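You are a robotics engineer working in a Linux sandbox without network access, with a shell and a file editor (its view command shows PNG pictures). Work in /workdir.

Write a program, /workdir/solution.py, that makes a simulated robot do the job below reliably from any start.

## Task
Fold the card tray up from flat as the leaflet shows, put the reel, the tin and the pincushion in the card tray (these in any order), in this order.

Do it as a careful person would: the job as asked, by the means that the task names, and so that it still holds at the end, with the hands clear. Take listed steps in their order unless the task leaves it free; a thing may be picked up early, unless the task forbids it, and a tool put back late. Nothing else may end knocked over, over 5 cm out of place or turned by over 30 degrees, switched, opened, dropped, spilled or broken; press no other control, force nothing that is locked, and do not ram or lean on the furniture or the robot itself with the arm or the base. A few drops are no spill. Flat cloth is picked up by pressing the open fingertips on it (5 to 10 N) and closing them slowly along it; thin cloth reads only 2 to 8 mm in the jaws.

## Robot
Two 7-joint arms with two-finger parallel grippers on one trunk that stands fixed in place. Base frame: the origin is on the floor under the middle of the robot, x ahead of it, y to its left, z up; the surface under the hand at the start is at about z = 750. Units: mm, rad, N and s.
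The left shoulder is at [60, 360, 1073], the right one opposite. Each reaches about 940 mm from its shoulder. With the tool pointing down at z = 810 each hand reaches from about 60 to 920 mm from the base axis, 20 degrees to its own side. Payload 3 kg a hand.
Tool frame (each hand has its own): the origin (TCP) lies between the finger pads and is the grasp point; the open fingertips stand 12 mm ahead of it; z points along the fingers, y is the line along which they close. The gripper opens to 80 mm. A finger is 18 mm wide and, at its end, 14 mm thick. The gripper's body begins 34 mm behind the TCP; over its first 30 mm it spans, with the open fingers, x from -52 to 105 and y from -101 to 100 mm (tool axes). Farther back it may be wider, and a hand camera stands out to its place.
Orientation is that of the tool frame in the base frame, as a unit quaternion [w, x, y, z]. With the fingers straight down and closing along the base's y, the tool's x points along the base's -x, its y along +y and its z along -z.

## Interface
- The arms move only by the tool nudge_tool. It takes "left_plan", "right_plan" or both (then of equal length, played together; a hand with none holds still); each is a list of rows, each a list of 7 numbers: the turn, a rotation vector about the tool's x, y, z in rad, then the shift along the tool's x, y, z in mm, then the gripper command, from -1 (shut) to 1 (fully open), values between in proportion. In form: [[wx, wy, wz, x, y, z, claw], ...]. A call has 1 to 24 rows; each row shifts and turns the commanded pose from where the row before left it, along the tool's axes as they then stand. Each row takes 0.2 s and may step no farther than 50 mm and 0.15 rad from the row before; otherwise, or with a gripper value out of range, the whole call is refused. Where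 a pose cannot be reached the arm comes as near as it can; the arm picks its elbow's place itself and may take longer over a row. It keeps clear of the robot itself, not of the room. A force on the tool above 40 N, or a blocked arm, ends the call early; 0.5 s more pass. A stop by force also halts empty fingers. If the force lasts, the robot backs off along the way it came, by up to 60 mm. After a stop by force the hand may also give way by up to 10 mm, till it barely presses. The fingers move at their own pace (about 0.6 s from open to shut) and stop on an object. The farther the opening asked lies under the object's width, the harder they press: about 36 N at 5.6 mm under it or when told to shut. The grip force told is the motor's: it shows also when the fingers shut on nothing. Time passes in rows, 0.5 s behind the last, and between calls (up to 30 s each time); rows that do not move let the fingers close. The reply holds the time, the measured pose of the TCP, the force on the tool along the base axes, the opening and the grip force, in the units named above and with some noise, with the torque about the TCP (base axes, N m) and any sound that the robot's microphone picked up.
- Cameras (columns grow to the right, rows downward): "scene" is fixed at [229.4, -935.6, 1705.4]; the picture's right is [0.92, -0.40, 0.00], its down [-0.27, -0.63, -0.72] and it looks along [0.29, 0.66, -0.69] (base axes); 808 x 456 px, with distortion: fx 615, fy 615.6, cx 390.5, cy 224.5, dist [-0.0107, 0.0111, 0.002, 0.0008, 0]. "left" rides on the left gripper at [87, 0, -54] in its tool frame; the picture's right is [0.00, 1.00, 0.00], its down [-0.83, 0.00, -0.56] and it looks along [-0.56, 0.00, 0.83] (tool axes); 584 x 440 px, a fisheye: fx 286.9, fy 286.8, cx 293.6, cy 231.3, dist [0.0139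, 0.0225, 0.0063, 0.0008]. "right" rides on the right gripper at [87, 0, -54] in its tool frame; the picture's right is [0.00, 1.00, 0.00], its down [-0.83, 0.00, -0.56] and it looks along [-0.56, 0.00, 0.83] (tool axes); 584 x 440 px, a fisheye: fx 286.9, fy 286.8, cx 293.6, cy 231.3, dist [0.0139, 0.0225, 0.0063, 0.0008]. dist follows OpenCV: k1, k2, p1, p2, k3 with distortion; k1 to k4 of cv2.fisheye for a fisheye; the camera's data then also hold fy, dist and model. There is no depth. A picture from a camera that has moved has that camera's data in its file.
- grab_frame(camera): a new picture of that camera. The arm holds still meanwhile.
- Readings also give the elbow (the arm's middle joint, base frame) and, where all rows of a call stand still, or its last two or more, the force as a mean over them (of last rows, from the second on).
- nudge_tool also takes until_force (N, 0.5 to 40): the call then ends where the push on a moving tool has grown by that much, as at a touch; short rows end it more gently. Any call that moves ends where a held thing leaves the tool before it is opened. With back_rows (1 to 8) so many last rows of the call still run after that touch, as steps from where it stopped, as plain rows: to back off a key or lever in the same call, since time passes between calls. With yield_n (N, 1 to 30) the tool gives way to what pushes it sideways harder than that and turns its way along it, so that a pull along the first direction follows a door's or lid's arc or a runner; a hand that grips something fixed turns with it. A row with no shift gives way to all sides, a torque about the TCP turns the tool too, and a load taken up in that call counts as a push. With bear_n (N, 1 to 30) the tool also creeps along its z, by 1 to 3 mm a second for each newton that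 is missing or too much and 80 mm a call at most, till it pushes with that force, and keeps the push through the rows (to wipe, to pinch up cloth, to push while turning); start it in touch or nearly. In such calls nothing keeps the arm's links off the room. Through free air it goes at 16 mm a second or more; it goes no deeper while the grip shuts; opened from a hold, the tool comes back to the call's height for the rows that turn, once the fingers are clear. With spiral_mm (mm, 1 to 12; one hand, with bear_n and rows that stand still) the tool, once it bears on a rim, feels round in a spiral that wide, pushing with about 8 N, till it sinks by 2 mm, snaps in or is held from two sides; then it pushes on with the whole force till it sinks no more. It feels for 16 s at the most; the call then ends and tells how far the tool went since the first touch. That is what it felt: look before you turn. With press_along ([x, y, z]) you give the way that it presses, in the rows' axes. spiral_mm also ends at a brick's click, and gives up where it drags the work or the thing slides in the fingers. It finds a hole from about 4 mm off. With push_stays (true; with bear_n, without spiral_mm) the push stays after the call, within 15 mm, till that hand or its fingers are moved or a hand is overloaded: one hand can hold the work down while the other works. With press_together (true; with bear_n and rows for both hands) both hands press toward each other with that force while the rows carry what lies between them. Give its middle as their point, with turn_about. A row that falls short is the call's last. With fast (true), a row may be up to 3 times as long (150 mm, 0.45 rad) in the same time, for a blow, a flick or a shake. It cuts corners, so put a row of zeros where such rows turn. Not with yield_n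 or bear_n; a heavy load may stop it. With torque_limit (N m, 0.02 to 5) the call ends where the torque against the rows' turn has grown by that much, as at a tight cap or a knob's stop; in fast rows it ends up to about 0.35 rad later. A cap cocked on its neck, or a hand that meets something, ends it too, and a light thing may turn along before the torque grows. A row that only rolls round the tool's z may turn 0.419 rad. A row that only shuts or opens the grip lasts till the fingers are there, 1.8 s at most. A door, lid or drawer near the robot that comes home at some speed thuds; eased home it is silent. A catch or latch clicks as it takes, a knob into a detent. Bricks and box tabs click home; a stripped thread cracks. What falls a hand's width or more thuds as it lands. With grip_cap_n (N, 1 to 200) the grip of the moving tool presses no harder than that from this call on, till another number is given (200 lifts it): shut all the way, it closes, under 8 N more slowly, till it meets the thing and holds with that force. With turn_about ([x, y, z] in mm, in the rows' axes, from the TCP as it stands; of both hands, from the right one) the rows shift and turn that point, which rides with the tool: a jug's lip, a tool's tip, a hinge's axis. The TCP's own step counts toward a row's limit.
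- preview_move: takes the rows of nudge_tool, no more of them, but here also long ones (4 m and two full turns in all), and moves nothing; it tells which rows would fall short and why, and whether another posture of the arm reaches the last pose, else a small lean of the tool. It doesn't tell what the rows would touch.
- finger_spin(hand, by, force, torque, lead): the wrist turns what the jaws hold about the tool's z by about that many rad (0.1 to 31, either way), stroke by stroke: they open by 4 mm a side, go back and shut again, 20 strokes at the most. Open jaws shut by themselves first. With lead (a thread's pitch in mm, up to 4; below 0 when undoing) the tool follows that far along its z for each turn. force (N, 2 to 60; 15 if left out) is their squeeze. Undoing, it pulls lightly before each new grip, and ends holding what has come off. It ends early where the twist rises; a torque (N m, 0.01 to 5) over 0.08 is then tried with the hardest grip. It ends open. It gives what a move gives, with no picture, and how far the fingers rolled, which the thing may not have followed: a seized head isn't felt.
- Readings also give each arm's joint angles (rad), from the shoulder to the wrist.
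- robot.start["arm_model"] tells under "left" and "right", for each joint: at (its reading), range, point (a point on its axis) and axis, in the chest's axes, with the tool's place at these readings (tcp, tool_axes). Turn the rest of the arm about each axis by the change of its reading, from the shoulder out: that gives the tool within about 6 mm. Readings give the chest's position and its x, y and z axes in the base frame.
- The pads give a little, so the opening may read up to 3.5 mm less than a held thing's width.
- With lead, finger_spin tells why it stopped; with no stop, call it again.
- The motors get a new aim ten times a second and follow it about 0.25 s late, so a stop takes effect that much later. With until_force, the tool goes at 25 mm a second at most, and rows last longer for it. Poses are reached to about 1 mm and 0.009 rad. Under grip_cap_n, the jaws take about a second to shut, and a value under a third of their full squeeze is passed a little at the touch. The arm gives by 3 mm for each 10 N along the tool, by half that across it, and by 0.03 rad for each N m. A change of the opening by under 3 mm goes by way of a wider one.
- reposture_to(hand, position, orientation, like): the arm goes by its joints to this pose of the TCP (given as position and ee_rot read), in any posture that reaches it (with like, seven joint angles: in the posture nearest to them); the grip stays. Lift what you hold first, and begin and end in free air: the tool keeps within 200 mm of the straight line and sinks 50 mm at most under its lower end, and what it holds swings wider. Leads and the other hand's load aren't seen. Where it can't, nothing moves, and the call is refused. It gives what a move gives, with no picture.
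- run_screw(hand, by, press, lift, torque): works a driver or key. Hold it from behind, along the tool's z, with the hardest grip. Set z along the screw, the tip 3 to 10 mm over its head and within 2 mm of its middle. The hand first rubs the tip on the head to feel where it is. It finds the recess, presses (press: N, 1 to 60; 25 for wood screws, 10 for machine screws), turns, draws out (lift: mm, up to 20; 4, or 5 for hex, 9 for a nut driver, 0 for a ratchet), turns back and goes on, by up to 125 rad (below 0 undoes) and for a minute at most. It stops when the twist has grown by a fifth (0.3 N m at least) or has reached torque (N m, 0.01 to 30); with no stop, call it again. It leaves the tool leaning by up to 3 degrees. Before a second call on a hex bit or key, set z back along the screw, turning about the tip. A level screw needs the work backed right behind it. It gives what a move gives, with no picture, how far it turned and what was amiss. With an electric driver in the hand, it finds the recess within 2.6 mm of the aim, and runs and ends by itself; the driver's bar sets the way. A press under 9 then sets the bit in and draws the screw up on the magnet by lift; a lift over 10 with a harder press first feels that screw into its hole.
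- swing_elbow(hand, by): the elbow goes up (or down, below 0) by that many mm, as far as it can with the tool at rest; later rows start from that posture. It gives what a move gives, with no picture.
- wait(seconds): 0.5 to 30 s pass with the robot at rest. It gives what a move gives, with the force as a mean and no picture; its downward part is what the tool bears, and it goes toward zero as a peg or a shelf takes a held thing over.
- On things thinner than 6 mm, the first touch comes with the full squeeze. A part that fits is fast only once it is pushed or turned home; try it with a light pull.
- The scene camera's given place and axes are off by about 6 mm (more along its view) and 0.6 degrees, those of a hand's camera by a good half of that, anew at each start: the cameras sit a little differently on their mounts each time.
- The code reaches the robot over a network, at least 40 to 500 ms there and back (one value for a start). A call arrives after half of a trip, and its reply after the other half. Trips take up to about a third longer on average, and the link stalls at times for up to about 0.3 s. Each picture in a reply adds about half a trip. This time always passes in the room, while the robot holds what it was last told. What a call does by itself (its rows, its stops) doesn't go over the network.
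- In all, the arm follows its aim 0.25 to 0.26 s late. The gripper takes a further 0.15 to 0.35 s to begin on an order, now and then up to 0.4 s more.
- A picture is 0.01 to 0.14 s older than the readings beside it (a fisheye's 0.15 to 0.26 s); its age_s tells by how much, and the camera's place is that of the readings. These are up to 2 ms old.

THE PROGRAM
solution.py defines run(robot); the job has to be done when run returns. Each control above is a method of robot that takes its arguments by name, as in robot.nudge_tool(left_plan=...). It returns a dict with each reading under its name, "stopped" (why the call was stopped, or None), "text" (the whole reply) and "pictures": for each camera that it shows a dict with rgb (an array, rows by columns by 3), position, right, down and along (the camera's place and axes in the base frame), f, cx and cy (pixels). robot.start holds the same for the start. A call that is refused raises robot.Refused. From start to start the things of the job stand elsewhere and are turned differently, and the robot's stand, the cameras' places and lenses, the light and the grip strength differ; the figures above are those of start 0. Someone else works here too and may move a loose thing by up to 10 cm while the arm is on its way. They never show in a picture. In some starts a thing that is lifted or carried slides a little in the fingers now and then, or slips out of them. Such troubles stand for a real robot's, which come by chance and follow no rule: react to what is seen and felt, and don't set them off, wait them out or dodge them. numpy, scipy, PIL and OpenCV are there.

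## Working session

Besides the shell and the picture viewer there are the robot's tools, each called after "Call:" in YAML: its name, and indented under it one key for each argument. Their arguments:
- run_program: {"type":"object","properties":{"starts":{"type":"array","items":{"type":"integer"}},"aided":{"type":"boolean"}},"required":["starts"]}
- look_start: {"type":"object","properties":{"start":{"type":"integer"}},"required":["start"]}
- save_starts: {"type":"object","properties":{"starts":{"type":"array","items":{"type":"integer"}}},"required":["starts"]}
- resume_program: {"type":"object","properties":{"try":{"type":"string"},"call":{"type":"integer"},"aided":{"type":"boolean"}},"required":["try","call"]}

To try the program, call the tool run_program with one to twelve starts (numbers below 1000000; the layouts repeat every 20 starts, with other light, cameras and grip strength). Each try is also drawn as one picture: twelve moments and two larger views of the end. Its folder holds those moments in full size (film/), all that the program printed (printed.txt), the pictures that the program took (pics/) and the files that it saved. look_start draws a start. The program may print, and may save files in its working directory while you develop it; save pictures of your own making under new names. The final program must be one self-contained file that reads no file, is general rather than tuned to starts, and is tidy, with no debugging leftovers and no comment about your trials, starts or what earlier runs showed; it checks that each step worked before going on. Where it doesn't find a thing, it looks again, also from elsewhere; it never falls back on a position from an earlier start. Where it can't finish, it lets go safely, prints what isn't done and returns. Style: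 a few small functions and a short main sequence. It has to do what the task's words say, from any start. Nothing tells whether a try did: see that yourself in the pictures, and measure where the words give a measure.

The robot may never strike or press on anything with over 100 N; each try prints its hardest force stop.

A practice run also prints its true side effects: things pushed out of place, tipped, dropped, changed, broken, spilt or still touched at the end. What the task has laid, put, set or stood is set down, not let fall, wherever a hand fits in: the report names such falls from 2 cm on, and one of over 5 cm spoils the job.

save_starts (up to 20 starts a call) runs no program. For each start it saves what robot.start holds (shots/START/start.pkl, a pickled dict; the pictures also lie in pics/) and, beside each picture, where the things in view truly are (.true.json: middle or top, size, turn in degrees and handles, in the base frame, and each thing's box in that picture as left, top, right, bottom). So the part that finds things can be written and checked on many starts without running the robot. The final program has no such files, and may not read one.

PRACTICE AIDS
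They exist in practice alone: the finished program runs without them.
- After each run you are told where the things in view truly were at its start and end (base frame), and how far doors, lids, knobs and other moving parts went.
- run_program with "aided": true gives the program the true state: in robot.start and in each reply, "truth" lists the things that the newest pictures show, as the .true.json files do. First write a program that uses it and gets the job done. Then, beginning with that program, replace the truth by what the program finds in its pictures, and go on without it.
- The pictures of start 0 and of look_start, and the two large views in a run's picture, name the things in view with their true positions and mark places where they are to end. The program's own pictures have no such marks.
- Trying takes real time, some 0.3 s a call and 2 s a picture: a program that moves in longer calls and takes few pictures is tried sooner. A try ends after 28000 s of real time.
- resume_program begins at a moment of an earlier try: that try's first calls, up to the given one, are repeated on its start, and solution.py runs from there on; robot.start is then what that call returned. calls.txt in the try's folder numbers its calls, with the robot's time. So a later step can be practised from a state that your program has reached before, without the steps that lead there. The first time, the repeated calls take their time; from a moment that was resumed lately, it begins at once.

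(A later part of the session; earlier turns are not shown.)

```bash
cd /workdir; cat src/d_things.py; cat src/z_dbg.py; cat dev/sum.sh; cat dev/x5.py
```

```text
# ---------------------------------------------------------------- making room

# Boxes about the tray's middle that the card and the hands sweep: half length, half width, underside.
SLIDING = ((233, 69, 0), (195, 127, 0), (215, 195, 44), (292, 120, 44))
FOLDING = ((272, 75, 0), (175, 135, 0), (62, 200, 0), (355, 35, 44), (275, 110, 44), (105, 175, 44), (30, 250, 44))
# (u, v) of the farthest points that the card and the hands reach, and of those that need the table.
REACHES = np.array([(235, 65), (170, 112), (160, 145), (325, 5), (90, 147), (15, 222)])
FOOTING = np.array([(47, 155), (255, 0), (110, 70)])


def in_the_way(name, point, route, margin):
    """Would the thing, at this point, hinder sliding the blank along the route or folding it at the end?"""
    radius, height = THINGS[name][:2]
    for frame, boxes in [(f, SLIDING) for f in route if len(route) > 1] + [(route[-1], FOLDING)]:
        u, v, _ = abs(frame.local(point))
        if any(np.hypot(max(0, u - a), max(0, v - b)) < radius + margin and height > z for a, b, z in boxes):
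            return True
    return False


def choose_spot(scene):
    """Where to fold: clear of all else, and so placed and turned that each arm has a long wall of its own."""
    def lack(kind, frame, points):
        u, v = np.vstack([points * signs for signs in itertools.product((1, -1), repeat=2)]).T
        return max(0, 14 - scene.table.room(kind, frame.at(u, v, 0)).min())

    def cost(spot):
        route = scene.tray.route(spot)
        crowded = sum(in_the_way(name, point, route[::3] + [spot], 20) for name, point in scene.things.items())
        return (8 * lack("leaflet", spot, REACHES) + 3 * lack("top", spot, FOOTING) + 60 * crowded
                + ((spot.centre[0] - 540) / 12) ** 2 + 0.5 * abs(spot.yaw - scene.tray.yaw))

    return min((Frame((x, y), yaw) for x in range(420, 665, 5) for y, yaw in ((45, 55), (-45, 125))), key=cost)


def choose_parking(scene, name, hand, route):
    """The nearest free place on the table for a thing that is in the way."""
    points = grid((300, 800), (-700, 700), 15.0).reshape(-1, 3)
    points = points[(scene.table.room("top", points) > 55) & (scene.table.room("leaflet", points) > 120)]
    points = points[SIDE[hand] * (points[:, 1] - scene.things[name][1]) > -60]
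    for point in sorted(points, key=lambda p: apart(p, scene.things[name])):
        if (NEAREST + 30 < apart(point, shoulder(hand)) < 720 and not in_the_way(name, point, route, 45)
                and all(apart(point, p) > 95 for other, p in scene.things.items() if other != name)):
            return point
    raise Trouble(f"there is no room for the {name}")


def clear_space(scene, spot=None):
    """Find the tray, and set aside whatever stands in the way of the work on it."""
    while True:
        tray = scene.locate_tray()
        route = tray.route(spot) if spot else [tray]
        blocking = [n for n, point in scene.things.items() if in_the_way(n, point, route, 20 if spot else 0)]
        if not blocking:
            return tray
        for name in sorted(blocking, key=lambda n: -apart(scene.things[n], tray.centre)):
            attempt(set_aside, scene, name, route)


# ---------------------------------------------------------------- the things

def hand_for(scene, name):
    if name not in scene.things:
        scene.search(name)
    return "left" if scene.things[name][1] > 0 else "right"


def gap(scene, name, point):
    """The room between a point and the nearest of the other things or the tray's walls."""
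    gaps = [apart(point, p) - THINGS[n][0] for n, p in scene.things.items() if n != name]
    return min(gaps + [abs(scene.tray.outside(point)) - 4 if scene.closed else 99])


def lean_for(hand, point):
    """The lean of the tool that it takes to reach a very far or a very near point."""
    lean = np.interp(apart(point, shoulder(hand)), (220, 330, 770, 870), (-26, 0, 0, 24))
    return lean if abs(lean) > 4 else 0


def grasp_heading(scene, name, hand, point):
    """A heading that keeps the fingers off the thing's neighbours, and the hand off the leaflet."""
    def merit(heading):
        x, y, _ = facing(heading).T
        fingers = [point + (THINGS[name][0] + k) * way * y for k in (15, 28) for way in (1, -1)]
        body = [point + 100 * y, point - 100 * y, point + 105 * x, point - 50 * x]
        room = min(20, *(gap(scene, name, f) - 11 for f in fingers), scene.table.room("leaflet", body).min() - 20)
        return room - abs(heading - usual) / 30

    usual, choices = heading_of(hand, SIDE[hand] * scene.tray.u), 180 - SIDE[hand] * np.arange(-60, 151, 10)
    if lean_for(hand, point):
        usual = heading_of(hand, shoulder(hand) - point)
        choices = usual + np.arange(-20, 21, 10)
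    return max(choices, key=merit)


def locate_thing(scene, name):
    """Find the thing from close by. Returns the hand for it, its place and the heading to grasp it with."""
    for _ in range(4):
        hand = hand_for(scene, name)
        guess = scene.things[name]
        scene.look(hand, guess, grasp_heading(scene, name, hand, guess))
        if not scene.shows(name):
            scene.search(name)
        elif apart(scene.things[name], guess) < 40:
            return hand, scene.things[name], grasp_heading(scene, name, hand, scene.things[name])
    raise Trouble(f"the {name} is not found from close by")


def pick_up(scene, name, hand, point, heading):
    """Grasp the thing from above and lift it a little."""
    arms, (radius, _, grasp, _) = scene.arms, THINGS[name]
    arms.travel({hand: (point + UP * 125, facing(heading, lean_for(hand, point)), min(80, 2 * radius + 30))})
    scene.grab(hand)
    expect(scene.shows(name) and apart(scene.things[name], point) < 9, f"the {name} has moved")
    arms.go(hand, (point + UP * 75, None, None))
    arms.lower({hand: [(point + UP * grasp, None, None)] + STAY})
    arms.go(hand, (None, None, 0))
    expect(abs(arms.width(hand) - 2 * radius + 2) < 9, f"the {name} is not in the jaws")
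    scene.load = (name, hand, point, heading)
    arms.go(hand, arms.shifted(hand, 14 * UP), step=8)


def carry(scene, name, hand, goal, heading):
    """Take the held thing to above the goal: low while the way is free, then over what is in it."""
    def pose(share, height):
        return (start + share * (goal - start) + UP * (THINGS[name][2] + height),
                turn(UP, share * (heading - heading_of(hand, axes[:, 0]))) @ axes, None)

    def free(share):
        point = pose(share, 0)[0]
        return gap(scene, name, point) > 55 and scene.tray.outside(point) > 0 and scene.table.room("top", point) > 20

    arms, (start, axes, _) = scene.arms, scene.arms.aim[hand]
    start = np.array([*start[:2], TABLE])
    low = [0, *itertools.takewhile(free, np.linspace(0, 1, 41))][-1]
    height = 14 if low == 1 else 78
    arms.go(hand, pose(low / 2, 14), pose(low, 14), pose(low, height), pose((low + 1) / 2, height), pose(1, height),
            *STAY, step=25)
    expect(arms.width(hand) > 2 * THINGS[name][0] - 12, f"the {name} has slipped out")
    scene.things[name] = goal


def set_down(scene, name, hand):
    """Lower the held thing till it stands, and open."""
    arms, grasp = scene.arms, THINGS[name][2]
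    arms.go(hand, arms.shifted(hand, -UP * (arms.aim[hand][0][2] - TABLE - grasp + 6)), step=3, until_force=3)
    expect(arms.position(hand)[2] < TABLE + grasp + 22, f"the {name} has come down on something")
    scene.load = None
    arms.go(hand, (None, None, min(80, arms.width(hand) + 14)), *STAY)
    arms.rise([hand])


def set_aside(scene, name, route):
    hand, point, heading = locate_thing(scene, name)
    goal = choose_parking(scene, name, hand, route)
    pick_up(scene, name, hand, point, heading)
    carry(scene, name, hand, goal, heading if lean_for(hand, point) else grasp_heading(scene, name, hand, goal))
    set_down(scene, name, hand)
    locate_thing(scene, name)


def choose_place(scene, name):
    """The thing's own place in the tray or, if another thing is there, the nearest with room."""
    def merit(point):
        return min(8, gap(scene, name, point) - radius) - apart(point, scene.tray.at(u, 0, 0)) / 30

    radius, _, _, u = THINGS[name]
    return max((scene.tray.at(a, b, 0) for a in range(-66, 67, 2) for b in (-10, 0, 10)), key=merit)


def packed(scene):
    return [n for n in scene.seen if len(scene.closed) == 2 and scene.tray.outside(scene.things[n]) < -10]


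def put_in(scene, name):
    tray = scene.locate_tray(hand_for(scene, name))
    hand, point, heading = locate_thing(scene, name)
    if lean_for(hand, point):
        set_aside(scene, name, [tray])
        hand, point, heading = locate_thing(scene, name)
    pick_up(scene, name, hand, point, heading)
    carry(scene, name, hand, choose_place(scene, name), heading_of(hand, SIDE[hand] * tray.u))
    set_down(scene, name, hand)
    scene.locate_tray(hand)
    expect(name in packed(scene), f"the {name} is not in the tray")


# ---------------------------------------------------------------- the job

def let_go_safely(scene):
    """Put a thing that is still held back where it came from; then open and rise."""
    load, scene.load = scene.load, None
    if load:
        name, hand, point, heading = load
        scene.things[name] = np.array([*scene.arms.position(hand)[:2], TABLE])
        if scene.arms.width(hand) > 20:
            with contextlib.suppress(Trouble):
                scene.arms.rise([hand], THINGS[name][2] + 78)
                scene.arms.go(hand, (point + UP * (THINGS[name][2] + 78), None, None), step=25)
                scene.things[name] = point
                set_down(scene, name, hand)
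    with contextlib.suppress(Trouble):
        scene.arms.let_go()


def attempt(step, scene, *details):
    """Do a step; where it goes wrong, let go and begin it again."""
    for left in reversed(range(6)):
        try:
            return step(scene, *details)
        except Trouble as trouble:
            print(f"{step.__name__}: {trouble}")
            let_go_safely(scene)
            if not left:
                raise


def get_bearings(scene):
    scene.survey()
    scene.tray = scene.table.find_blank()
    for hand in HANDS:
        scene.calibrate(hand)


def fold_tray(scene):
    spot = choose_spot(scene)
    attempt(slide_blank, scene, spot)
    attempt(crease_walls, scene, [(27, 24)], 0)
    attempt(crease_walls, scene, [(26, 16), (18, 32)], 13)
    for step in (bend_wall, fold_ears, close_end):
        for hand in (spot.near, spot.far):
            attempt(step, scene, hand)


def fill_tray(scene):
    """Put in each thing that is not seen in the tray; one that fails does not hold up the others."""
    for name in 2 * list(THINGS):
        if name not in packed(scene):
            with contextlib.suppress(Trouble):
                attempt(put_in, scene, name)


def run(robot):
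    scene = Scene(Arms(robot))
    with contextlib.suppress(Trouble):
        attempt(get_bearings, scene)
        fold_tray(scene)
        fill_tray(scene)
    undone = [f"the {name} is not in the tray" for name in THINGS if name not in packed(scene)]
    if len(scene.closed) < 2:
        undone.insert(0, "the tray is not folded")
    print("Not done: " + "; ".join(undone) if undone else "The tray is folded and the three things are in it.")

# ================= debug layer
import json as _json, time as _time
np.set_printoptions(precision=1,suppress=True,linewidth=170)
VERBOSE=False; _T={}; _log=open('log.txt','w'); _shots=[]; _jl=open('joints.txt','w')
def _p(*a): print(*a,file=_log,flush=True)
def _take(rep):
    t=rep.get('truth')
    if t:
        if isinstance(t,dict): t=t.get('things',t)
        for x in _T.values(): x['old']=True
        for x in t: _T[x['name']]=x
def _angles():
    return ' '.join(''.join(w[0] for w in n[10:].split()).upper()+'=%d'%t['now']+('?' if t.get('old') else '') for n,t in sorted(_T.items()) if 'now' in t and abs(t['now'])>0.9)
class _Robot:
    def __init__(s,r): s.r=r; s.start=r.start; s.Refused=r.Refused; s.n=0; _take(r.start); s.scene=None
    def nudge_tool(s,**k):
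        import sys
        f=sys._getframe(1); names=[]
        while f:
            if f.f_code.co_name not in ('send','move','go','both','attempt','<lambda>','<dictcomp>','<listcomp>','run','_run0','w'): names.append(f.f_code.co_name)
            f=f.f_back
        rep=s.r.nudge_tool(**k); s.n+=1; F=s.scene.tray or Frame((0,0),0)
        ex=[l[:200] for l in rep['text'].split('\n') if not l.startswith(('stops so far','left_','right_','clock','chest','left joints allow','right joints allow')) and 'as much as was asked' not in l]
        _p(s.n,'<'.join(names[:2]),{a:(round(b,1) if isinstance(b,float) else b) for a,b in k.items() if 'plan' not in a and a!='press_along'} or '',' | '.join(f"{h[0]}{'*' if h+'_plan' in k else ''} p{F.local(np.array(rep[h+'_position']))} F{np.array(rep[h+'_contact_force'])@F.axes} w{rep[h+'_grip_width']} e{rep[h+'_elbow'][2]-750:.0f}" for h in HANDS),ex or '')
        print(s.n,names[0],*rep['left_joint angles'],*rep['right_joint angles'],*rep['left_elbow'],*rep['right_elbow'],file=_jl,flush=True)
        return rep
    def reposture_to(s,**k):
        h=k['hand']; old=s.scene.arms.reply
        try: rep=s.r.reposture_to(**k)
        except s.Refused as e: _p('   REPOSTURE refused',k,e); raise
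        s.n+=1; _p(s.n,'reposture',h,np.round(old[h+'_joint angles'],2).tolist(),'->',np.round(rep[h+'_joint angles'],2).tolist(),'err',np.array(rep[h+'_position'])-k['position'],'dt %.1f'%(rep['clock']-old['clock']),rep['stopped'] or '',rep['text'] if VERBOSE else ''); return rep
    def grab_frame(s,camera):
        rep=s.r.grab_frame(camera=camera); s.n+=1; _take(rep); sc=s.scene
        d=rep['pictures'][camera]; cv2.imwrite(f'shot_{s.n:03d}.png',np.asarray(d['rgb'])[...,::-1])
        _json.dump({'cam':{k:(np.asarray(v).tolist()) for k,v in d.items() if k!='rgb'},'hand':camera,'truth':_T,'closed':sc.closed,'shift':(sc.arms.axes(camera)@sc.error[camera]).tolist() if camera in HANDS else 0,'guess':[*sc.tray.centre[:2],sc.tray.yaw] if sc.tray else None},open(f'shot_{s.n:03d}.json','w'))
        _p(s.n,'LOOK',camera,_angles()); return rep
_S0=Scene.__init__
def _init(s,arms): _S0(s,arms); arms.robot.scene=s
Scene.__init__=_init
_fit0=fit_marks; CHEAT=False
def fit_marks(picture,guess,marks,reach):
    F,fit=_fit0(picture,guess,marks,reach); t=_T.get('card tray')
    e=f" err {(F.centre-t['centre'])@F.axes[:,:2]} {(F.yaw-t['yaw']+90)%180-90:.1f}" if t else ''
    _p('   FIT',reach,F.centre[:2],round(F.yaw,1),round(fit,2),e)
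    return F,fit
_ef0=Scene.ears_folded
def _ef(s,hand):
    _p('   EARS',[[round(float(max(contrast(s.picture,s.tray,ear_marks(h,wall,*a))[0] for a in itertools.product(range(65,90,5),range(70,110,4)))),2) for wall in (1,-1)] for h in (hand,OTHER[hand])]); return _ef0(s,hand)
Scene.ears_folded=_ef
_wa0=Scene.wall_angle
def _wa(s,hand):
    a=_wa0(s,hand); _p('   WALL',hand,a,round(float(contrast(s.picture,s.tray,wall_marks(s.tray.wall[hand],a))[0]),2)); return a
Scene.wall_angle=_wa
_sh0=Scene.shows
def _sh(s,name):
    r=_sh0(s,name); t=_T.get(name); _p('   SHOWS',name,r,s.things[name][:2],'err',(s.things[name]-t['centre'])[:2] if t and not t.get('old') else None, 'tilt %s'%t.get('tilt') if t and t.get('tilt') else ''); return r
Scene.shows=_sh
_att0=attempt
def attempt(step,scene,*d):
    _p('=====',step.__name__,[x for x in d if isinstance(x,(str,bool))],'t',scene.arms.reply['clock'],{n:p[:2] for n,p in scene.things.items()},*[f'{x.centre[:2]} {x.yaw}' for x in d if isinstance(x,Frame)])
    return _att0(step,scene,*d)
_e0=Trouble.__init__
def _einit(s,*a): _e0(s,*a); _p('   TROUBLE',*a)
Trouble.__init__=_einit
_run0=run
def run(robot): _run0(_Robot(robot))
#!/bin/bash
# sum.sh RUN : short account of each start
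for d in /workdir/runs/$1_start*; do echo "## $d"; grep -E "=====|TROUBLE|out of reach|stopped in|refused|thud|EARS" $d/log.txt | sed -E 's/\{.reel.*\}//; s/ l\*? p\[.*e[0-9]+ \[/ [/' | cut -c1-210; done
def peek(robot,label):
    robot.grab_frame(camera='scene')
def _run0(robot):
    scene=Scene(Arms(robot)); arms=scene.arms; tray=scene.tray=Frame((412.6,63.6),56.6); hand='right'
    arms.aim['right']=(arms.aim['right'][0],tray.along(hand),0)
    def under_flap(angle):
        length = np.interp(angle, (8, 25), (120, 114))
        return at_flap(tray, hand, END + length * cos(angle), max(3, length * sin(angle) - 14))
    for p in [at_flap(tray, hand, 240, 3), at_flap(tray, hand, 227, 3)]+[under_flap(a) for a in range(12, 61, 8)]:
        arms.go(hand,p,*STAY*3,step=8); peek(robot,'')
```

```bash
cd /workdir; cat runs/053_start12/log.txt | cut -c1-220; ls runs | tail -20; ls runs/053_start12; echo; grep -n "===== close_end" runs/050_start12/log.txt; 
```

```text
1 <module><_run_code  l p[78.4 66.3 31.5] F[ 1.5  1.9 13.1] w2.8 e603 | r* p[-253.7    0.3   16.8] F[ 0.6 -0.7  0. ] w0.1 e609 
2 LOOK scene BW=84 FW=89 LBE=89 LFE=89 LIW=92 LOW=89 LWT=86 RBE=71 RFE=79 RIW=16 RWT=8
3 <module><_run_code  l p[78.7 66.1 31.4] F[ 1.1  1.4 14. ] w2.8 e603 | r* p[-241.3   -0.1   15. ] F[-6.6 -2.5  2. ] w0.1 e609 
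4 LOOK scene BW=84 FW=89 LBE=89 LFE=89 LIW=92 LOW=89 LWT=86 RBE=71 RFE=79 RIW=17 RWT=8
5 <module><_run_code  l p[78.7 66.1 31.3] F[ 1.8  0.1 13.5] w2.8 e603 | r* p[-237.4   -0.5   22.5] F[-1.1 -0.6  0.4] w0.1 e613 
6 LOOK scene BW=84 FW=89 LBE=89 LFE=89 LIW=92 LOW=89 LWT=86 RBE=71 RFE=79 RIW=19 RWT=11
7 <module><_run_code  l p[78.6 66.1 31.2] F[ 2.8  2.1 12.4] w2.8 e603 | r* p[-230.     0.1   38.3] F[-1.4 -0.2  0.6] w0.1 e623 
8 LOOK scene BW=84 FW=89 LBE=89 LFE=89 LIW=92 LOW=89 LWT=86 RBE=71 RFE=79 RIW=22 ROW=3 RWT=13
9 <module><_run_code  l p[78.5 66.1 31.2] F[ 2.3  2.3 14.7] w2.8 e603 | r* p[-222.5    0.8   52. ] F[-1.9 -0.2  0. ] w0.1 e630 
10 LOOK scene BW=84 FW=89 LBE=89 LFE=89 LIW=92 LOW=89 LWT=86 RBE=71 RFE=79 RIW=26 ROW=7 RWT=15
11 <module><_run_code  l p[78.3 66.  31. ] F[-0.1  0.1 16.3] w2.8 e605 | r* p[-214.1    0.4   66.5] F[-0.9  0.  -1. ] w0.1 e637 
12 LOOK scene BW=84 FW=89 LBE=89 LFE=89 LIW=92 LOW=89 LWT=86 RBE=71 RFE=79 RIW=28 ROW=12 RWT=17
13 <module><_run_code  l p[78.4 66.1 31. ] F[-0.9 -0.  15.2] w2.8 e605 | r* p[-204.8    0.5   78.6] F[-0.9 -0.7 -0.7] w0.1 e638 
14 LOOK scene BW=84 FW=89 LBE=89 LFE=89 LIW=92 LOW=89 LWT=86 RBE=71 RFE=80 RIW=31 ROW=16 RWT=20
15 <module><_run_code  l p[78.4 66.4 31. ] F[ 2.5  1.8 12.6] w2.8 e606 | r* p[-192.2    0.6   88.6] F[-1.  -0.5 -0.3] w0.1 e639 
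16 LOOK scene BW=84 FW=88 LBE=89 LFE=89 LIW=92 LOW=89 LWT=86 RBE=71 RFE=80 RIW=34 ROW=22 RWT=21
17 <module><_run_code  l p[78.4 66.3 31. ] F[ 3.3  1.8 13.4] w2.8 e606 | r* p[-177.8   -0.1   98. ] F[-0.5 -0.3 -1.2] w0.1 e640 
18 LOOK scene BW=84 FW=88 LBE=89 LFE=89 LIW=92 LOW=89 LWT=86 RBE=72 RFE=81 RIW=37 ROW=25 RWT=28
043_start0
044_start0
045_start0
046_start15
046_start16
046_start19
046_start9
047_start16
048_start12
048_start15
048_start16
048_start19
049_start12
050_start1
050_start12
050_start13
050_start19
051_start12
052_start19
053_start12
calls.txt
film
film.png
joints.txt
log.txt
pics
printed.txt
shot_002.json
shot_002.png
shot_004.json
shot_004.png
shot_006.json
shot_006.png
shot_008.json
shot_008.png
shot_010.json
shot_010.png
shot_012.json
shot_012.png
shot_014.json
shot_014.png
shot_016.json
shot_016.png
shot_018.json
shot_018.png
solution.py

329:===== close_end ['left'] t 360.9 {'reel': array([ 480. , -398.5]), 'tin': array([ 584., -308.]), 'pincushion': array([464. , 350.8])}
393:===== close_end ['right'] t 458.1 {'reel': array([ 480. , -398.5]), 'tin': array([ 584., -308.]), 'pincushion': array([464. , 350.8])}
```

View /workdir/start0/pics/000_scene.png

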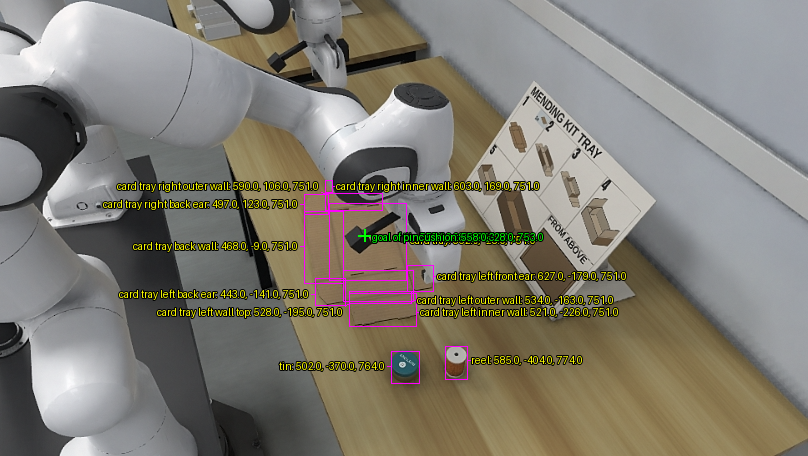

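```bash
cd /workdir; sed -n 329,440p runs/050_start12/log.txt | grep -v SHOWS | sed -E 's/ e[0-9]+//g; s/<close_end//' | cut -c1-200
```

```text
===== close_end ['left'] t 360.9 {'reel': array([ 480. , -398.5]), 'tin': array([ 584., -308.]), 'pincushion': array([464. , 350.8])}
217 travel<look  l* p[  0.4  -0.7 200.3] F[-0.2 -0.8 -0.4] w80.2 | r p[-282.9 -202.1  232.9] F[-0.4  0.6  0.5] w0.0 
218 grab<look  l* p[  0.2  -0.6 200.2] F[-0.4  0.4  0. ] w80.2 | r p[-282.9 -202.1  232.9] F[-0.   0.2  0.3] w0.0 
219 LOOK left BW=72 FW=77 LBE=81 LFE=80 RBE=78 RFE=82
   FIT 15 [416.5  59.6] 55.4 0.61  err [1.  1.3] 0.4
220 travel<hold_wall  l* p[251.6   0.5 138.6] F[-0.5 -0.5  0.8] w0.0 | r* p[-77.2 -73.  127.4] F[-1.  -0.2 -1.1] w60.1 
221 hold_wall  l p[251.5   0.6 138.5] F[ 0.1 -0.3 -0.9] w0.0 | r* p[-78.5 -72.5  84.5] F[-0.7  0.1  0.1] w60.1 
222 lower<hold_wall {'until_force': 8} l p[251.6   0.6 138.4] F[ 0.4 -0.4 -0.2] w0.0 | r* p[-78.6 -67.7  31.6] F[-0.1 -0.7  0.1] w60.1 
223 hold_wall  l p[251.6   0.6 138.4] F[ 0.2 -0.6  1. ] w0.0 | r* p[-78.2 -67.4  32.1] F[-0.5 -0.3  4.6] w2.8 
224 keep_down<hold_wall {'bear_n': 14, 'push_stays': True} l p[251.5   0.7 138.6] F[-0.1 -0.7 -1. ] w0.0 | r* p[-78.  -67.2  31.9] F[-5.   0.4 12.9] w2.8 
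225 start_flap  l* p[250.8  -0.4  70.2] F[-0.4  0.2  0.1] w0.0 | r p[-78.  -67.2  31.9] F[-4.8  0.8 13.7] w2.8 
226 lower<start_flap {'until_force': 8} l* p[250.    0.4  15. ] F[-0.  -0.5  0. ] w0.0 | r p[-77.7 -67.3  31.8] F[-5.9  0.6 13.4] w2.8 
227 touch_table<start_flap {'until_force': 2} l* p[250.9  -0.2  12.4] F[0.2 0.8 0.5] w14.1 | r p[-77.7 -67.2  31.9] F[-0.9  1.5  1.8] w2.8 ['stopped in row 6 (left hand): the force on the tool passed 
228 press<start_flap {'bear_n': 6} l* p[240.2   0.1  12.5] F[5.1 0.6 0.1] w0.2 | r p[-79.  -67.6  31.9] F[-4.5 -1.5  1.9] w2.6 
229 press<start_flap {'bear_n': 9} l* p[235.2  -0.   33.9] F[7.7 1.9 1.3] w0.2 | r p[-80.4 -67.9  31.8] F[-7.6 -1.5  1.3] w2.6 
230 press<start_flap {'bear_n': 9} l* p[224.6  -0.2  51.6] F[7.3 2.4 3.5] w0.2 | r p[-80.5 -67.9  31.8] F[-8.  -1.5  1.8] w2.6 
231 press<start_flap {'bear_n': 9} l* p[208.6  -0.4  64.9] F[5.2 0.8 4.9] w0.2 | r p[-80.4 -67.9  31.8] F[-7.2 -1.8  2.5] w2.6 
232 start_flap  l* p[253.   -0.5  33.8] F[ 0.2 -0.3  0.1] w0.2 | r p[-77.8 -67.4  31.9] F[-0.5  0.5 -0.4] w2.9 
233 raise_flap  l* p[241.1   0.8  15.7] F[ 0.3 -0.3  0.2] w0.2 | r p[-78.  -67.2  31.9] F[-1.5 -0.6  0.6] w2.9 
234 raise_flap  l* p[119.8   0.7 112.4] F[ 1.9 -0.6  1.2] w0.2 | r p[-78.  -67.2  31.8] F[-1.  -0.2  0.5] w2.7 
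235 raise_flap  l* p[ 88.    1.  111.7] F[ 1.3 -0.5  0.2] w0.2 | r p[-77.8 -67.   31.9] F[0.2 1.3 0.6] w2.7 
236 raise_flap  l* p[113.5  -2.3  82.1] F[ 0.2 -0.1  1.8] w60.2 | r p[-77.8 -67.5  31.8] F[-0.6 -0.5 -0.5] w2.4 
237 raise_flap  l* p[95.3  2.7 72.4] F[-0.5 -0.8  3. ] w46.8 | r p[-77.9 -67.2  31.8] F[-2.  -0.4  0.3] w2.6 
238 draw_walls_in  l p[95.3  2.7 72.5] F[-0.1  0.7  2.2] w46.9 | r* p[-77.9 -67.2  31.8] F[ 0.3 -0.8  0. ] w39.6 
239 rise<draw_walls_in  l p[95.4  2.7 72.5] F[-0.4 -0.4  1.8] w46.9 | r* p[-76.7 -66.5  91. ] F[ 0.  -0.4  1. ] w39.6 
240 draw_walls_in  l p[95.4  2.7 72.1] F[ 0.8 -0.8  2.6] w46.9 | r* p[-106.6    0.7   81.8] F[-0.3 -0.7 -0.1] w80.4 
241 draw_walls_in {'bear_n': 7} l p[95.5  2.7 72.1] F[ 0.1 -0.1  2.1] w46.9 | r* p[-106.    -0.3   73.9] F[ 0.1 -2.5  4.9] w79.7 
242 draw_walls_in  l p[95.5  2.7 72.1] F[-0.7  0.1  2.3] w46.9 | r* p[-105.5   -0.2   72.4] F[-0.4 -1.6  7. ] w69.6 
243 keep_down<draw_walls_in {'bear_n': 10, 'push_stays': True} l p[95.5  2.7 72.1] F[-0.6 -0.5  2.5] w46.9 | r* p[-105.3   -0.4   72.1] F[-0.7 -3.6 10.4] w68.7 
244 draw_walls_in  l p[95.4  2.7 72.2] F[-0.4 -0.1  2.9] w46.9 | r* p[-105.2   -0.2   70.6] F[-0.5 -1.6  8.6] w59.5 
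245 keep_down<draw_walls_in {'bear_n': 10, 'push_stays': True} l p[95.4  2.7 72.2] F[-0.1  0.4  2.3] w46.9 | r* p[-105.2   -0.2   70.5] F[-1.1 -2.5  9.2] w59.5 
246 draw_walls_in  l p[95.4  2.7 72.2] F[-0.3 -0.4  2.6] w46.9 | r* p[-105.6    0.1   69.1] F[-0.9  1.2  7.6] w47.9 
247 keep_down<draw_walls_in {'bear_n': 10, 'push_stays': True} l p[95.4  2.7 72.2] F[0.1 0.2 2.3] w46.9 | r* p[-105.7    0.    69. ] F[ 0.2  1.7 10.6] w47.7 
248 tuck_flap  l* p[95.2 -0.2 64.7] F[-0.5 -0.6  2.8] w42.2 | r p[-105.7   -0.1   69. ] F[-0.1  0.3 10.8] w47.7 
249 tuck_flap  l* p[96.6 -0.1 54.1] F[ 0.2 -0.6  0.4] w35.8 | r p[-105.7   -0.1   68.9] F[-1.5  0.9 10.7] w47.7 
250 tuck_flap  l* p[99.   0.6 48.4] F[-0.8 -0.2  1.2] w22.8 | r p[-105.7   -0.1   68.9] F[-1.2  0.6 11.3] w47.7 
251 tuck_flap  l* p[101.2   0.3  48.4] F[-5.3  2.3 11.4] w15.7 | r p[-105.8   -0.    68.8] F[-0.6  0.7 10.1] w48.2 
252 tuck_flap {'grip_cap_n': 200} l* p[101.2   0.3  48.4] F[-5.2  2.9 11.7] w15.7 | r p[-105.8   -0.    68.8] F[-0.3  1.  10. ] w47.9 
253 tuck_flap {'grip_cap_n': 9} l* p[101.1   0.2  48.4] F[-7.7  2.1 11.5] w16.1 | r p[-105.7   -0.1   68.7] F[ 0.9 -0.   9. ] w47.9 
254 tuck_flap {'bear_n': 10} l* p[101.3   0.1  48.4] F[-8.6  3.4 11.8] w16.1 | r p[-105.7   -0.1   68.7] F[ 1.3  0.2 10. ] w47.9 
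255 tuck_flap {'bear_n': 19} l* p[101.3  -0.1  48. ] F[-8.7  4.2 17.2] w16.5 | r p[-105.7   -0.1   68.7] F[-0.1  0.2  8.8] w47.9 
256 tuck_flap {'bear_n': 27} l* p[99.9 -1.4 41.3] F[-10.6   0.8  18.3] w18.9 | r p[-105.9   -0.1   68.7] F[-0.9  1.  10. ] w47.9 
257 tuck_flap {'bear_n': 2} l* p[102.2  -0.1  41.1] F[-3.7 -1.7  1.7] w18.8 | r p[-105.3   -0.1   68.4] F[ 0.6 -1.3  9.2] w47.9 
258 tuck_flap {'grip_cap_n': 200} l* p[103.7   0.2  42. ] F[0.5 0.2 5.4] w13.0 | r p[-105.2    0.1   68.3] F[ 0.  -1.4  9.9] w48.1 
259 tuck_flap {'grip_cap_n': 9} l* p[104.7   0.1  42. ] F[1.9 0.4 5.6] w11.6 | r p[-105.3    0.1   68.3] F[ 0.4 -1.5  9.6] w48.1 
260 tuck_flap {'bear_n': 10} l* p[104.7   0.1  42. ] F[ 1.1  1.5 10. ] w11.6 | r p[-105.3    0.1   68.3] F[ 0.5 -1.6 10.2] w48.1 
261 tuck_flap {'bear_n': 19} l* p[104.4  -0.5  35.8] F[ 3.3 -0.2 10.9] w12.5 | r p[-105.3    0.2   68.3] F[-0.1 -1.6 10. ] w48.1 
262 tuck_flap {'bear_n': 27} l* p[105.1  -1.1  28.5] F[ 1.4  6.7 28.6] w12.1 | r p[-105.4    0.1   68.3] F[ 0.5 -1.8 10.6] w48.1 
263 tuck_flap {'bear_n': 2} l* p[104.9  -0.2  28.6] F[ 2.6 -1.   2.7] w12.1 | r p[-105.5    0.2   68.2] F[-1.4 -1.5  9.9] w48.1 
264 tuck_flap {'grip_cap_n': 200} l* p[105.8  -0.2  29. ] F[ 1.1  0.4 -0.5] w9.1 | r p[-105.3    0.3   68.8] F[ 0.5 -0.2  0.5] w48.3 ['stopped in row 3 (right hand): the force on the tool passed its l
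265 keep_down<tuck_flap {'bear_n': 10, 'push_stays': True} l p[105.8  -0.2  29.1] F[2.  0.2 0.7] w9.1 | r* p[-104.9    0.3   68.5] F[0.1 0.8 7.4] w48.2 
266 tuck_flap {'grip_cap_n': 200} l* p[105.6  -0.3  29. ] F[ 4.8 -1.8  2.9] w9.1 | r p[-104.9    0.3   68.4] F[-0.2  0.1  8. ] w47.8 
267 tuck_flap {'grip_cap_n': 9} l* p[105.2  -0.5  29.2] F[3.4 0.2 1.9] w9.2 | r p[-104.9    0.4   68.4] F[0.6 0.3 7.8] w47.8 
268 tuck_flap {'bear_n': 10} l* p[105.   -0.5  28.9] F[4.6 2.  9.6] w9.2 | r p[-104.8    0.4   68.3] F[-2.8  0.9 11.1] w47.8 
269 tuck_flap {'bear_n': 19} l* p[105.   -0.7  27.8] F[ 4.5  4.3 18.6] w9.3 | r p[-104.8    0.4   68.4] F[-1.9  0.4 10.6] w47.8 ['heard: click, click']
270 tuck_flap {'bear_n': 27} l* p[105.2  -0.8  26.8] F[ 4.5  6.5 28. ] w9.3 | r p[-104.8    0.4   68.4] F[-2.9 -0.  10.9] w47.8 
271 tuck_flap {'bear_n': 2} l* p[104.9  -0.1  26.9] F[ 4.8 -1.1  4.1] w9.3 | r p[-104.9    0.4   68.4] F[-4.   1.2 11.9] w47.8 
272 let_go {'grip_cap_n': 200} l* p[103.7   0.   27.2] F[0.4 0.5 0.4] w29.3 | r p[-104.8    0.4   68.4] F[-0.7  0.5 10. ] w47.8 
273 rise<let_go  l* p[106.   -0.3 141. ] F[ 0.8  0.4 -0.1] w29.3 | r p[-104.8    0.4   68.4] F[-0.8 -0.3  9.1] w47.8 
274 let_go {'grip_cap_n': 200} l p[105.8  -0.3 141. ] F[-0.3 -0.1 -1. ] w29.3 | r* p[-105.6    0.5   70. ] F[-1.7  1.  10. ] w66.9 
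275 rise<let_go  l p[106.   -0.6 140.8] F[ 0.2  0.2 -1.5] w29.3 | r* p[-105.9   -1.7  136.6] F[-0.9  0.3 -0.2] w67.4 
===== close_end ['right'] t 458.1 {'reel': array([ 480. , -398.5]), 'tin': array([ 584., -308.]), 'pincushion': array([464. , 350.8])}
276 travel<look  l* p[  1.   -0.9 200.6] F[ 0.2  0.1 -1. ] w80.0 | r* p[-286.8 -199.9  229.4] F[-0.3 -1.1  0. ] w67.4 
277 grab<look  l* p[  1.4  -0.8 200.4] F[ 0.  -0.2 -0.2] w80.0 | r p[-286.5 -199.7  229.1] F[ 0.2  0.6 -0.2] w67.4 
278 LOOK left BW=84 FW=85 LBE=89 LFE=89 LIW=92 LOW=89 LWT=86 RBE=71 RFE=79
   FIT 15 [412.6  63.6] 56.6 0.62  err [0.6 2. ] 0.6
279 travel<hold_wall  l* p[ 79.4  72.1 131.1] F[-0.1  0.3 -0.4] w59.8 | r* p[-233.2   -2.3  137.1] F[ 0.6 -0.2 -0.5] w0.0 
280 reposture left [0.79, -0.09, -0.29, 2.77, -0.06, 0.47, -1.59] -> [0.53, -0.09, -0.01, 2.78, 0.0, 0.46, -1.64] err [-0.1  0.6  0.1] dt 1.3  
281 hold_wall  l* p[79.3 73.9 86.3] F[-0.2  0.3  0. ] w59.8 | r p[-233.5   -1.9  137.4] F[-0.9 -0.   0.7] w0.0 
282 lower<hold_wall {'until_force': 8} l* p[78.3 67.5 32.9] F[ 0.4  0.1 -0.2] w59.8 | r p[-233.5   -2.   137.3] F[-0.9 -0.5  0.4] w0.0 
283 hold_wall  l* p[78.3 67.5 32.9] F[ 0.4 -0.7  1.4] w2.7 | r p[-233.4   -1.9  137.3] F[-0.1  0.   1.3] w0.0 
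284 keep_down<hold_wall {'bear_n': 14, 'push_stays': True} l* p[78.3 67.2 32.6] F[-0.5  4.4 13.1] w2.7 | r p[-233.7   -1.9  137.6] F[-0.2 -0.8 -0.2] w0.0 
285 start_flap  l p[78.4 67.  32.5] F[-1.   2.9 12.3] w2.7 | r* p[-248.7    1.4   67. ] F[-0.2  0.1  0. ] w0.0 
286 lower<start_flap {'until_force': 8} l p[78.1 66.9 32. ] F[-1.7  1.6 12.6] w2.7 | r* p[-249.1    1.5   17.3] F[1.4 0.3 0.7] w0.0 
287 touch_table<start_flap {'until_force': 2} l p[78.2 66.9 32. ] F[-1.9  1.2 14.6] w2.7 | r* p[-250.8    2.4   10.3] F[0.1 0.7 0.2] w0.0 
288 touch_table<start_flap  l p[78.3 66.8 32. ] F[-0.4  1.2 12.3] w2.7 | r* p[-251.1    2.2   12.1] F[-0.9 -0.2 -0.6] w0.0 
289 press<start_flap {'bear_n': 6} l p[78.5 66.7 31.9] F[ 2.   2.8 16.2] w2.7 | r* p[-242.1    2.1   11.8] F[-6.6 -1.8 -0.3] w0.0 
290 press<start_flap {'bear_n': 9} l p[79.5 66.9 32. ] F[ 4.3  2.1 13.4] w2.7 | r* p[-237.5    2.7   33.2] F[-7.2 -1.2  1.2] w0.0 
291 press<start_flap {'bear_n': 9} l p[79.6 66.8 31.9] F[ 7.2  2.  15. ] w2.7 | r* p[-226.1    2.3   51.3] F[-5.9 -0.3  3. ] w0.0 
292 press<start_flap {'bear_n': 9} l p[79.6 66.8 31.7] F[ 6.3  2.4 14. ] w2.7 | r* p[-210.3    2.4   63.9] F[-5.3 -0.   4.4] w0.0 
293 start_flap  l p[78.9 66.4 31.5] F[ 3.2  2.2 13.7] w2.7 | r* p[-255.6    2.2   34.9] F[ 0.  -0.6 -0.3] w0.0 
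294 raise_flap  l p[78.5 66.2 31.4] F[ 2.4  2.  13.5] w2.7 | r* p[-240.3    0.7   16.9] F[-3.1 -1.9  1.2] w0.0 
295 raise_flap  l p[78.3 66.1 31.3] F[-0.2  3.4 16.1] w2.7 | r* p[-117.7    0.5  112.9] F[-0.5 -1.2 -0.4] w0.0 
296 raise_flap  l p[78.4 66.  31.2] F[-0.9  2.1 15. ] w2.7 | r* p[-87.4   0.7 113.9] F[ 0.8 -0.1  1.2] w0.0 
297 raise_flap  l p[78.4 66.  31.2] F[-1.2  2.2 14.4] w2.7 | r* p[-110.    -0.7   81.3] F[0.1 0.3 0.6] w59.7 
298 raise_flap  l p[78.5 66.1 31.1] F[-0.5 -0.5 14.5] w2.7 | r* p[-95.6   0.5  70.8] F[ 0.6 -0.6 -0.1] w46.5 
299 tuck_flap  l p[78.5 65.7 31. ] F[ 0.5 -0.6 13.4] w2.7 | r* p[-94.1  -0.9  64.6] F[ 0.1 -0.8  2.5] w42.3 
300 tuck_flap  l p[78.1 65.1 30.9] F[ 0.1 -0.8 12.7] w2.7 | r* p[-93.6  -1.8  58.8] F[-0.5 -2.5 14.9] w34.8 
301 tuck_flap  l p[78.1 65.1 30.8] F[-0.7 -0.6 14.6] w2.7 | r* p[-95.8  -1.8  55.6] F[ 0.9 -4.3 25.7] w23.1 
302 tuck_flap  l p[78.2 65.3 30.8] F[ 0.4 -0.3 14.5] w2.7 | r* p[-98.8  -2.5  53.3] F[ 0.6 -5.  23.2] w0.0 
   TROUBLE the flap is not between the fingers
303 let_go<let_go_safely {'grip_cap_n': 200} l p[78.2 65.3 30.8] F[ 1.  -0.6 13.8] w2.7 | r* p[-100.4   -2.4   53.4] F[ 0.8 -3.6 12.2] w0.0 
304 let_go<let_go_safely  l p[78.2 66.3 30.6] F[-0.3 -1.5 10.7] w2.7 | r* p[-99.4 -11.3  48.6] F[ 0.1 -0.4  0.4] w0.0 
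305 rise<let_go  l p[78.2 66.4 30.6] F[ 0.9  1.  17.4] w2.7 | r* p[-97.9 -12.9 140.9] F[-0.5  1.   0.5] w0.0 
306 let_go<let_go_safely {'grip_cap_n': 200} l* p[78.4 67.7 30.4] F[ 0.5 -0.2  0.5] w22.7 | r p[-97.9 -13.2 140.7] F[-0.6  0.1  0.6] w0.0 
307 rise<let_go  l* p[ 78.5  66.2 137. ] F[0.2 0.  0.2] w22.7 | r p[-97.9 -13.5 140.5] F[ 0.3 -0.1 -0.7] w0.0 
308 travel<look  l* p[  0.7   0.2 202.1] F[0.4 0.1 0.1] w79.5 | r* p[-287.3 -200.4  229.9] F[ 0.6  1.  -0.3] w0.0 
309 reposture right [0.7, -0.47, -0.53, 2.75, -0.31, 0.83, 0.43] -> [0.2, -0.42, 0.0, 2.77, 0.0, 0.79, 0.2] err [ 0.  -0.2  0. ] dt 1.7  
310 grab<look  l* p[  0.5   0.3 201.8] F[-0.4  0.9 -0.5] w79.5 | r p[-288.3 -199.2  229.9] F[-0.5 -0.1  0. ] w0.0 
311 LOOK left BW=84 FW=91 LBE=89 LFE=89 LIW=92 LOW=89 LWT=86 RBE=72 RFE=82 ROW=4 RWT=8
   FIT 15 [411.   64.9] 57.1 0.54  err [0.3 1.3] 0.1
312 travel<hold_wall  l* p[ 76.6  74.6 130.8] F[-0.8 -0.8  0. ] w59.7 | r* p[-234.8   -2.6  138.1] F[ 0.2  0.5 -1. ] w0.0 
313 hold_wall  l* p[77.4 75.1 86.1] F[ 0.5 -0.5  0.4] w59.7 | r p[-234.9   -2.6  138.3] F[0.2 0.4 0.3] w0.0 
```

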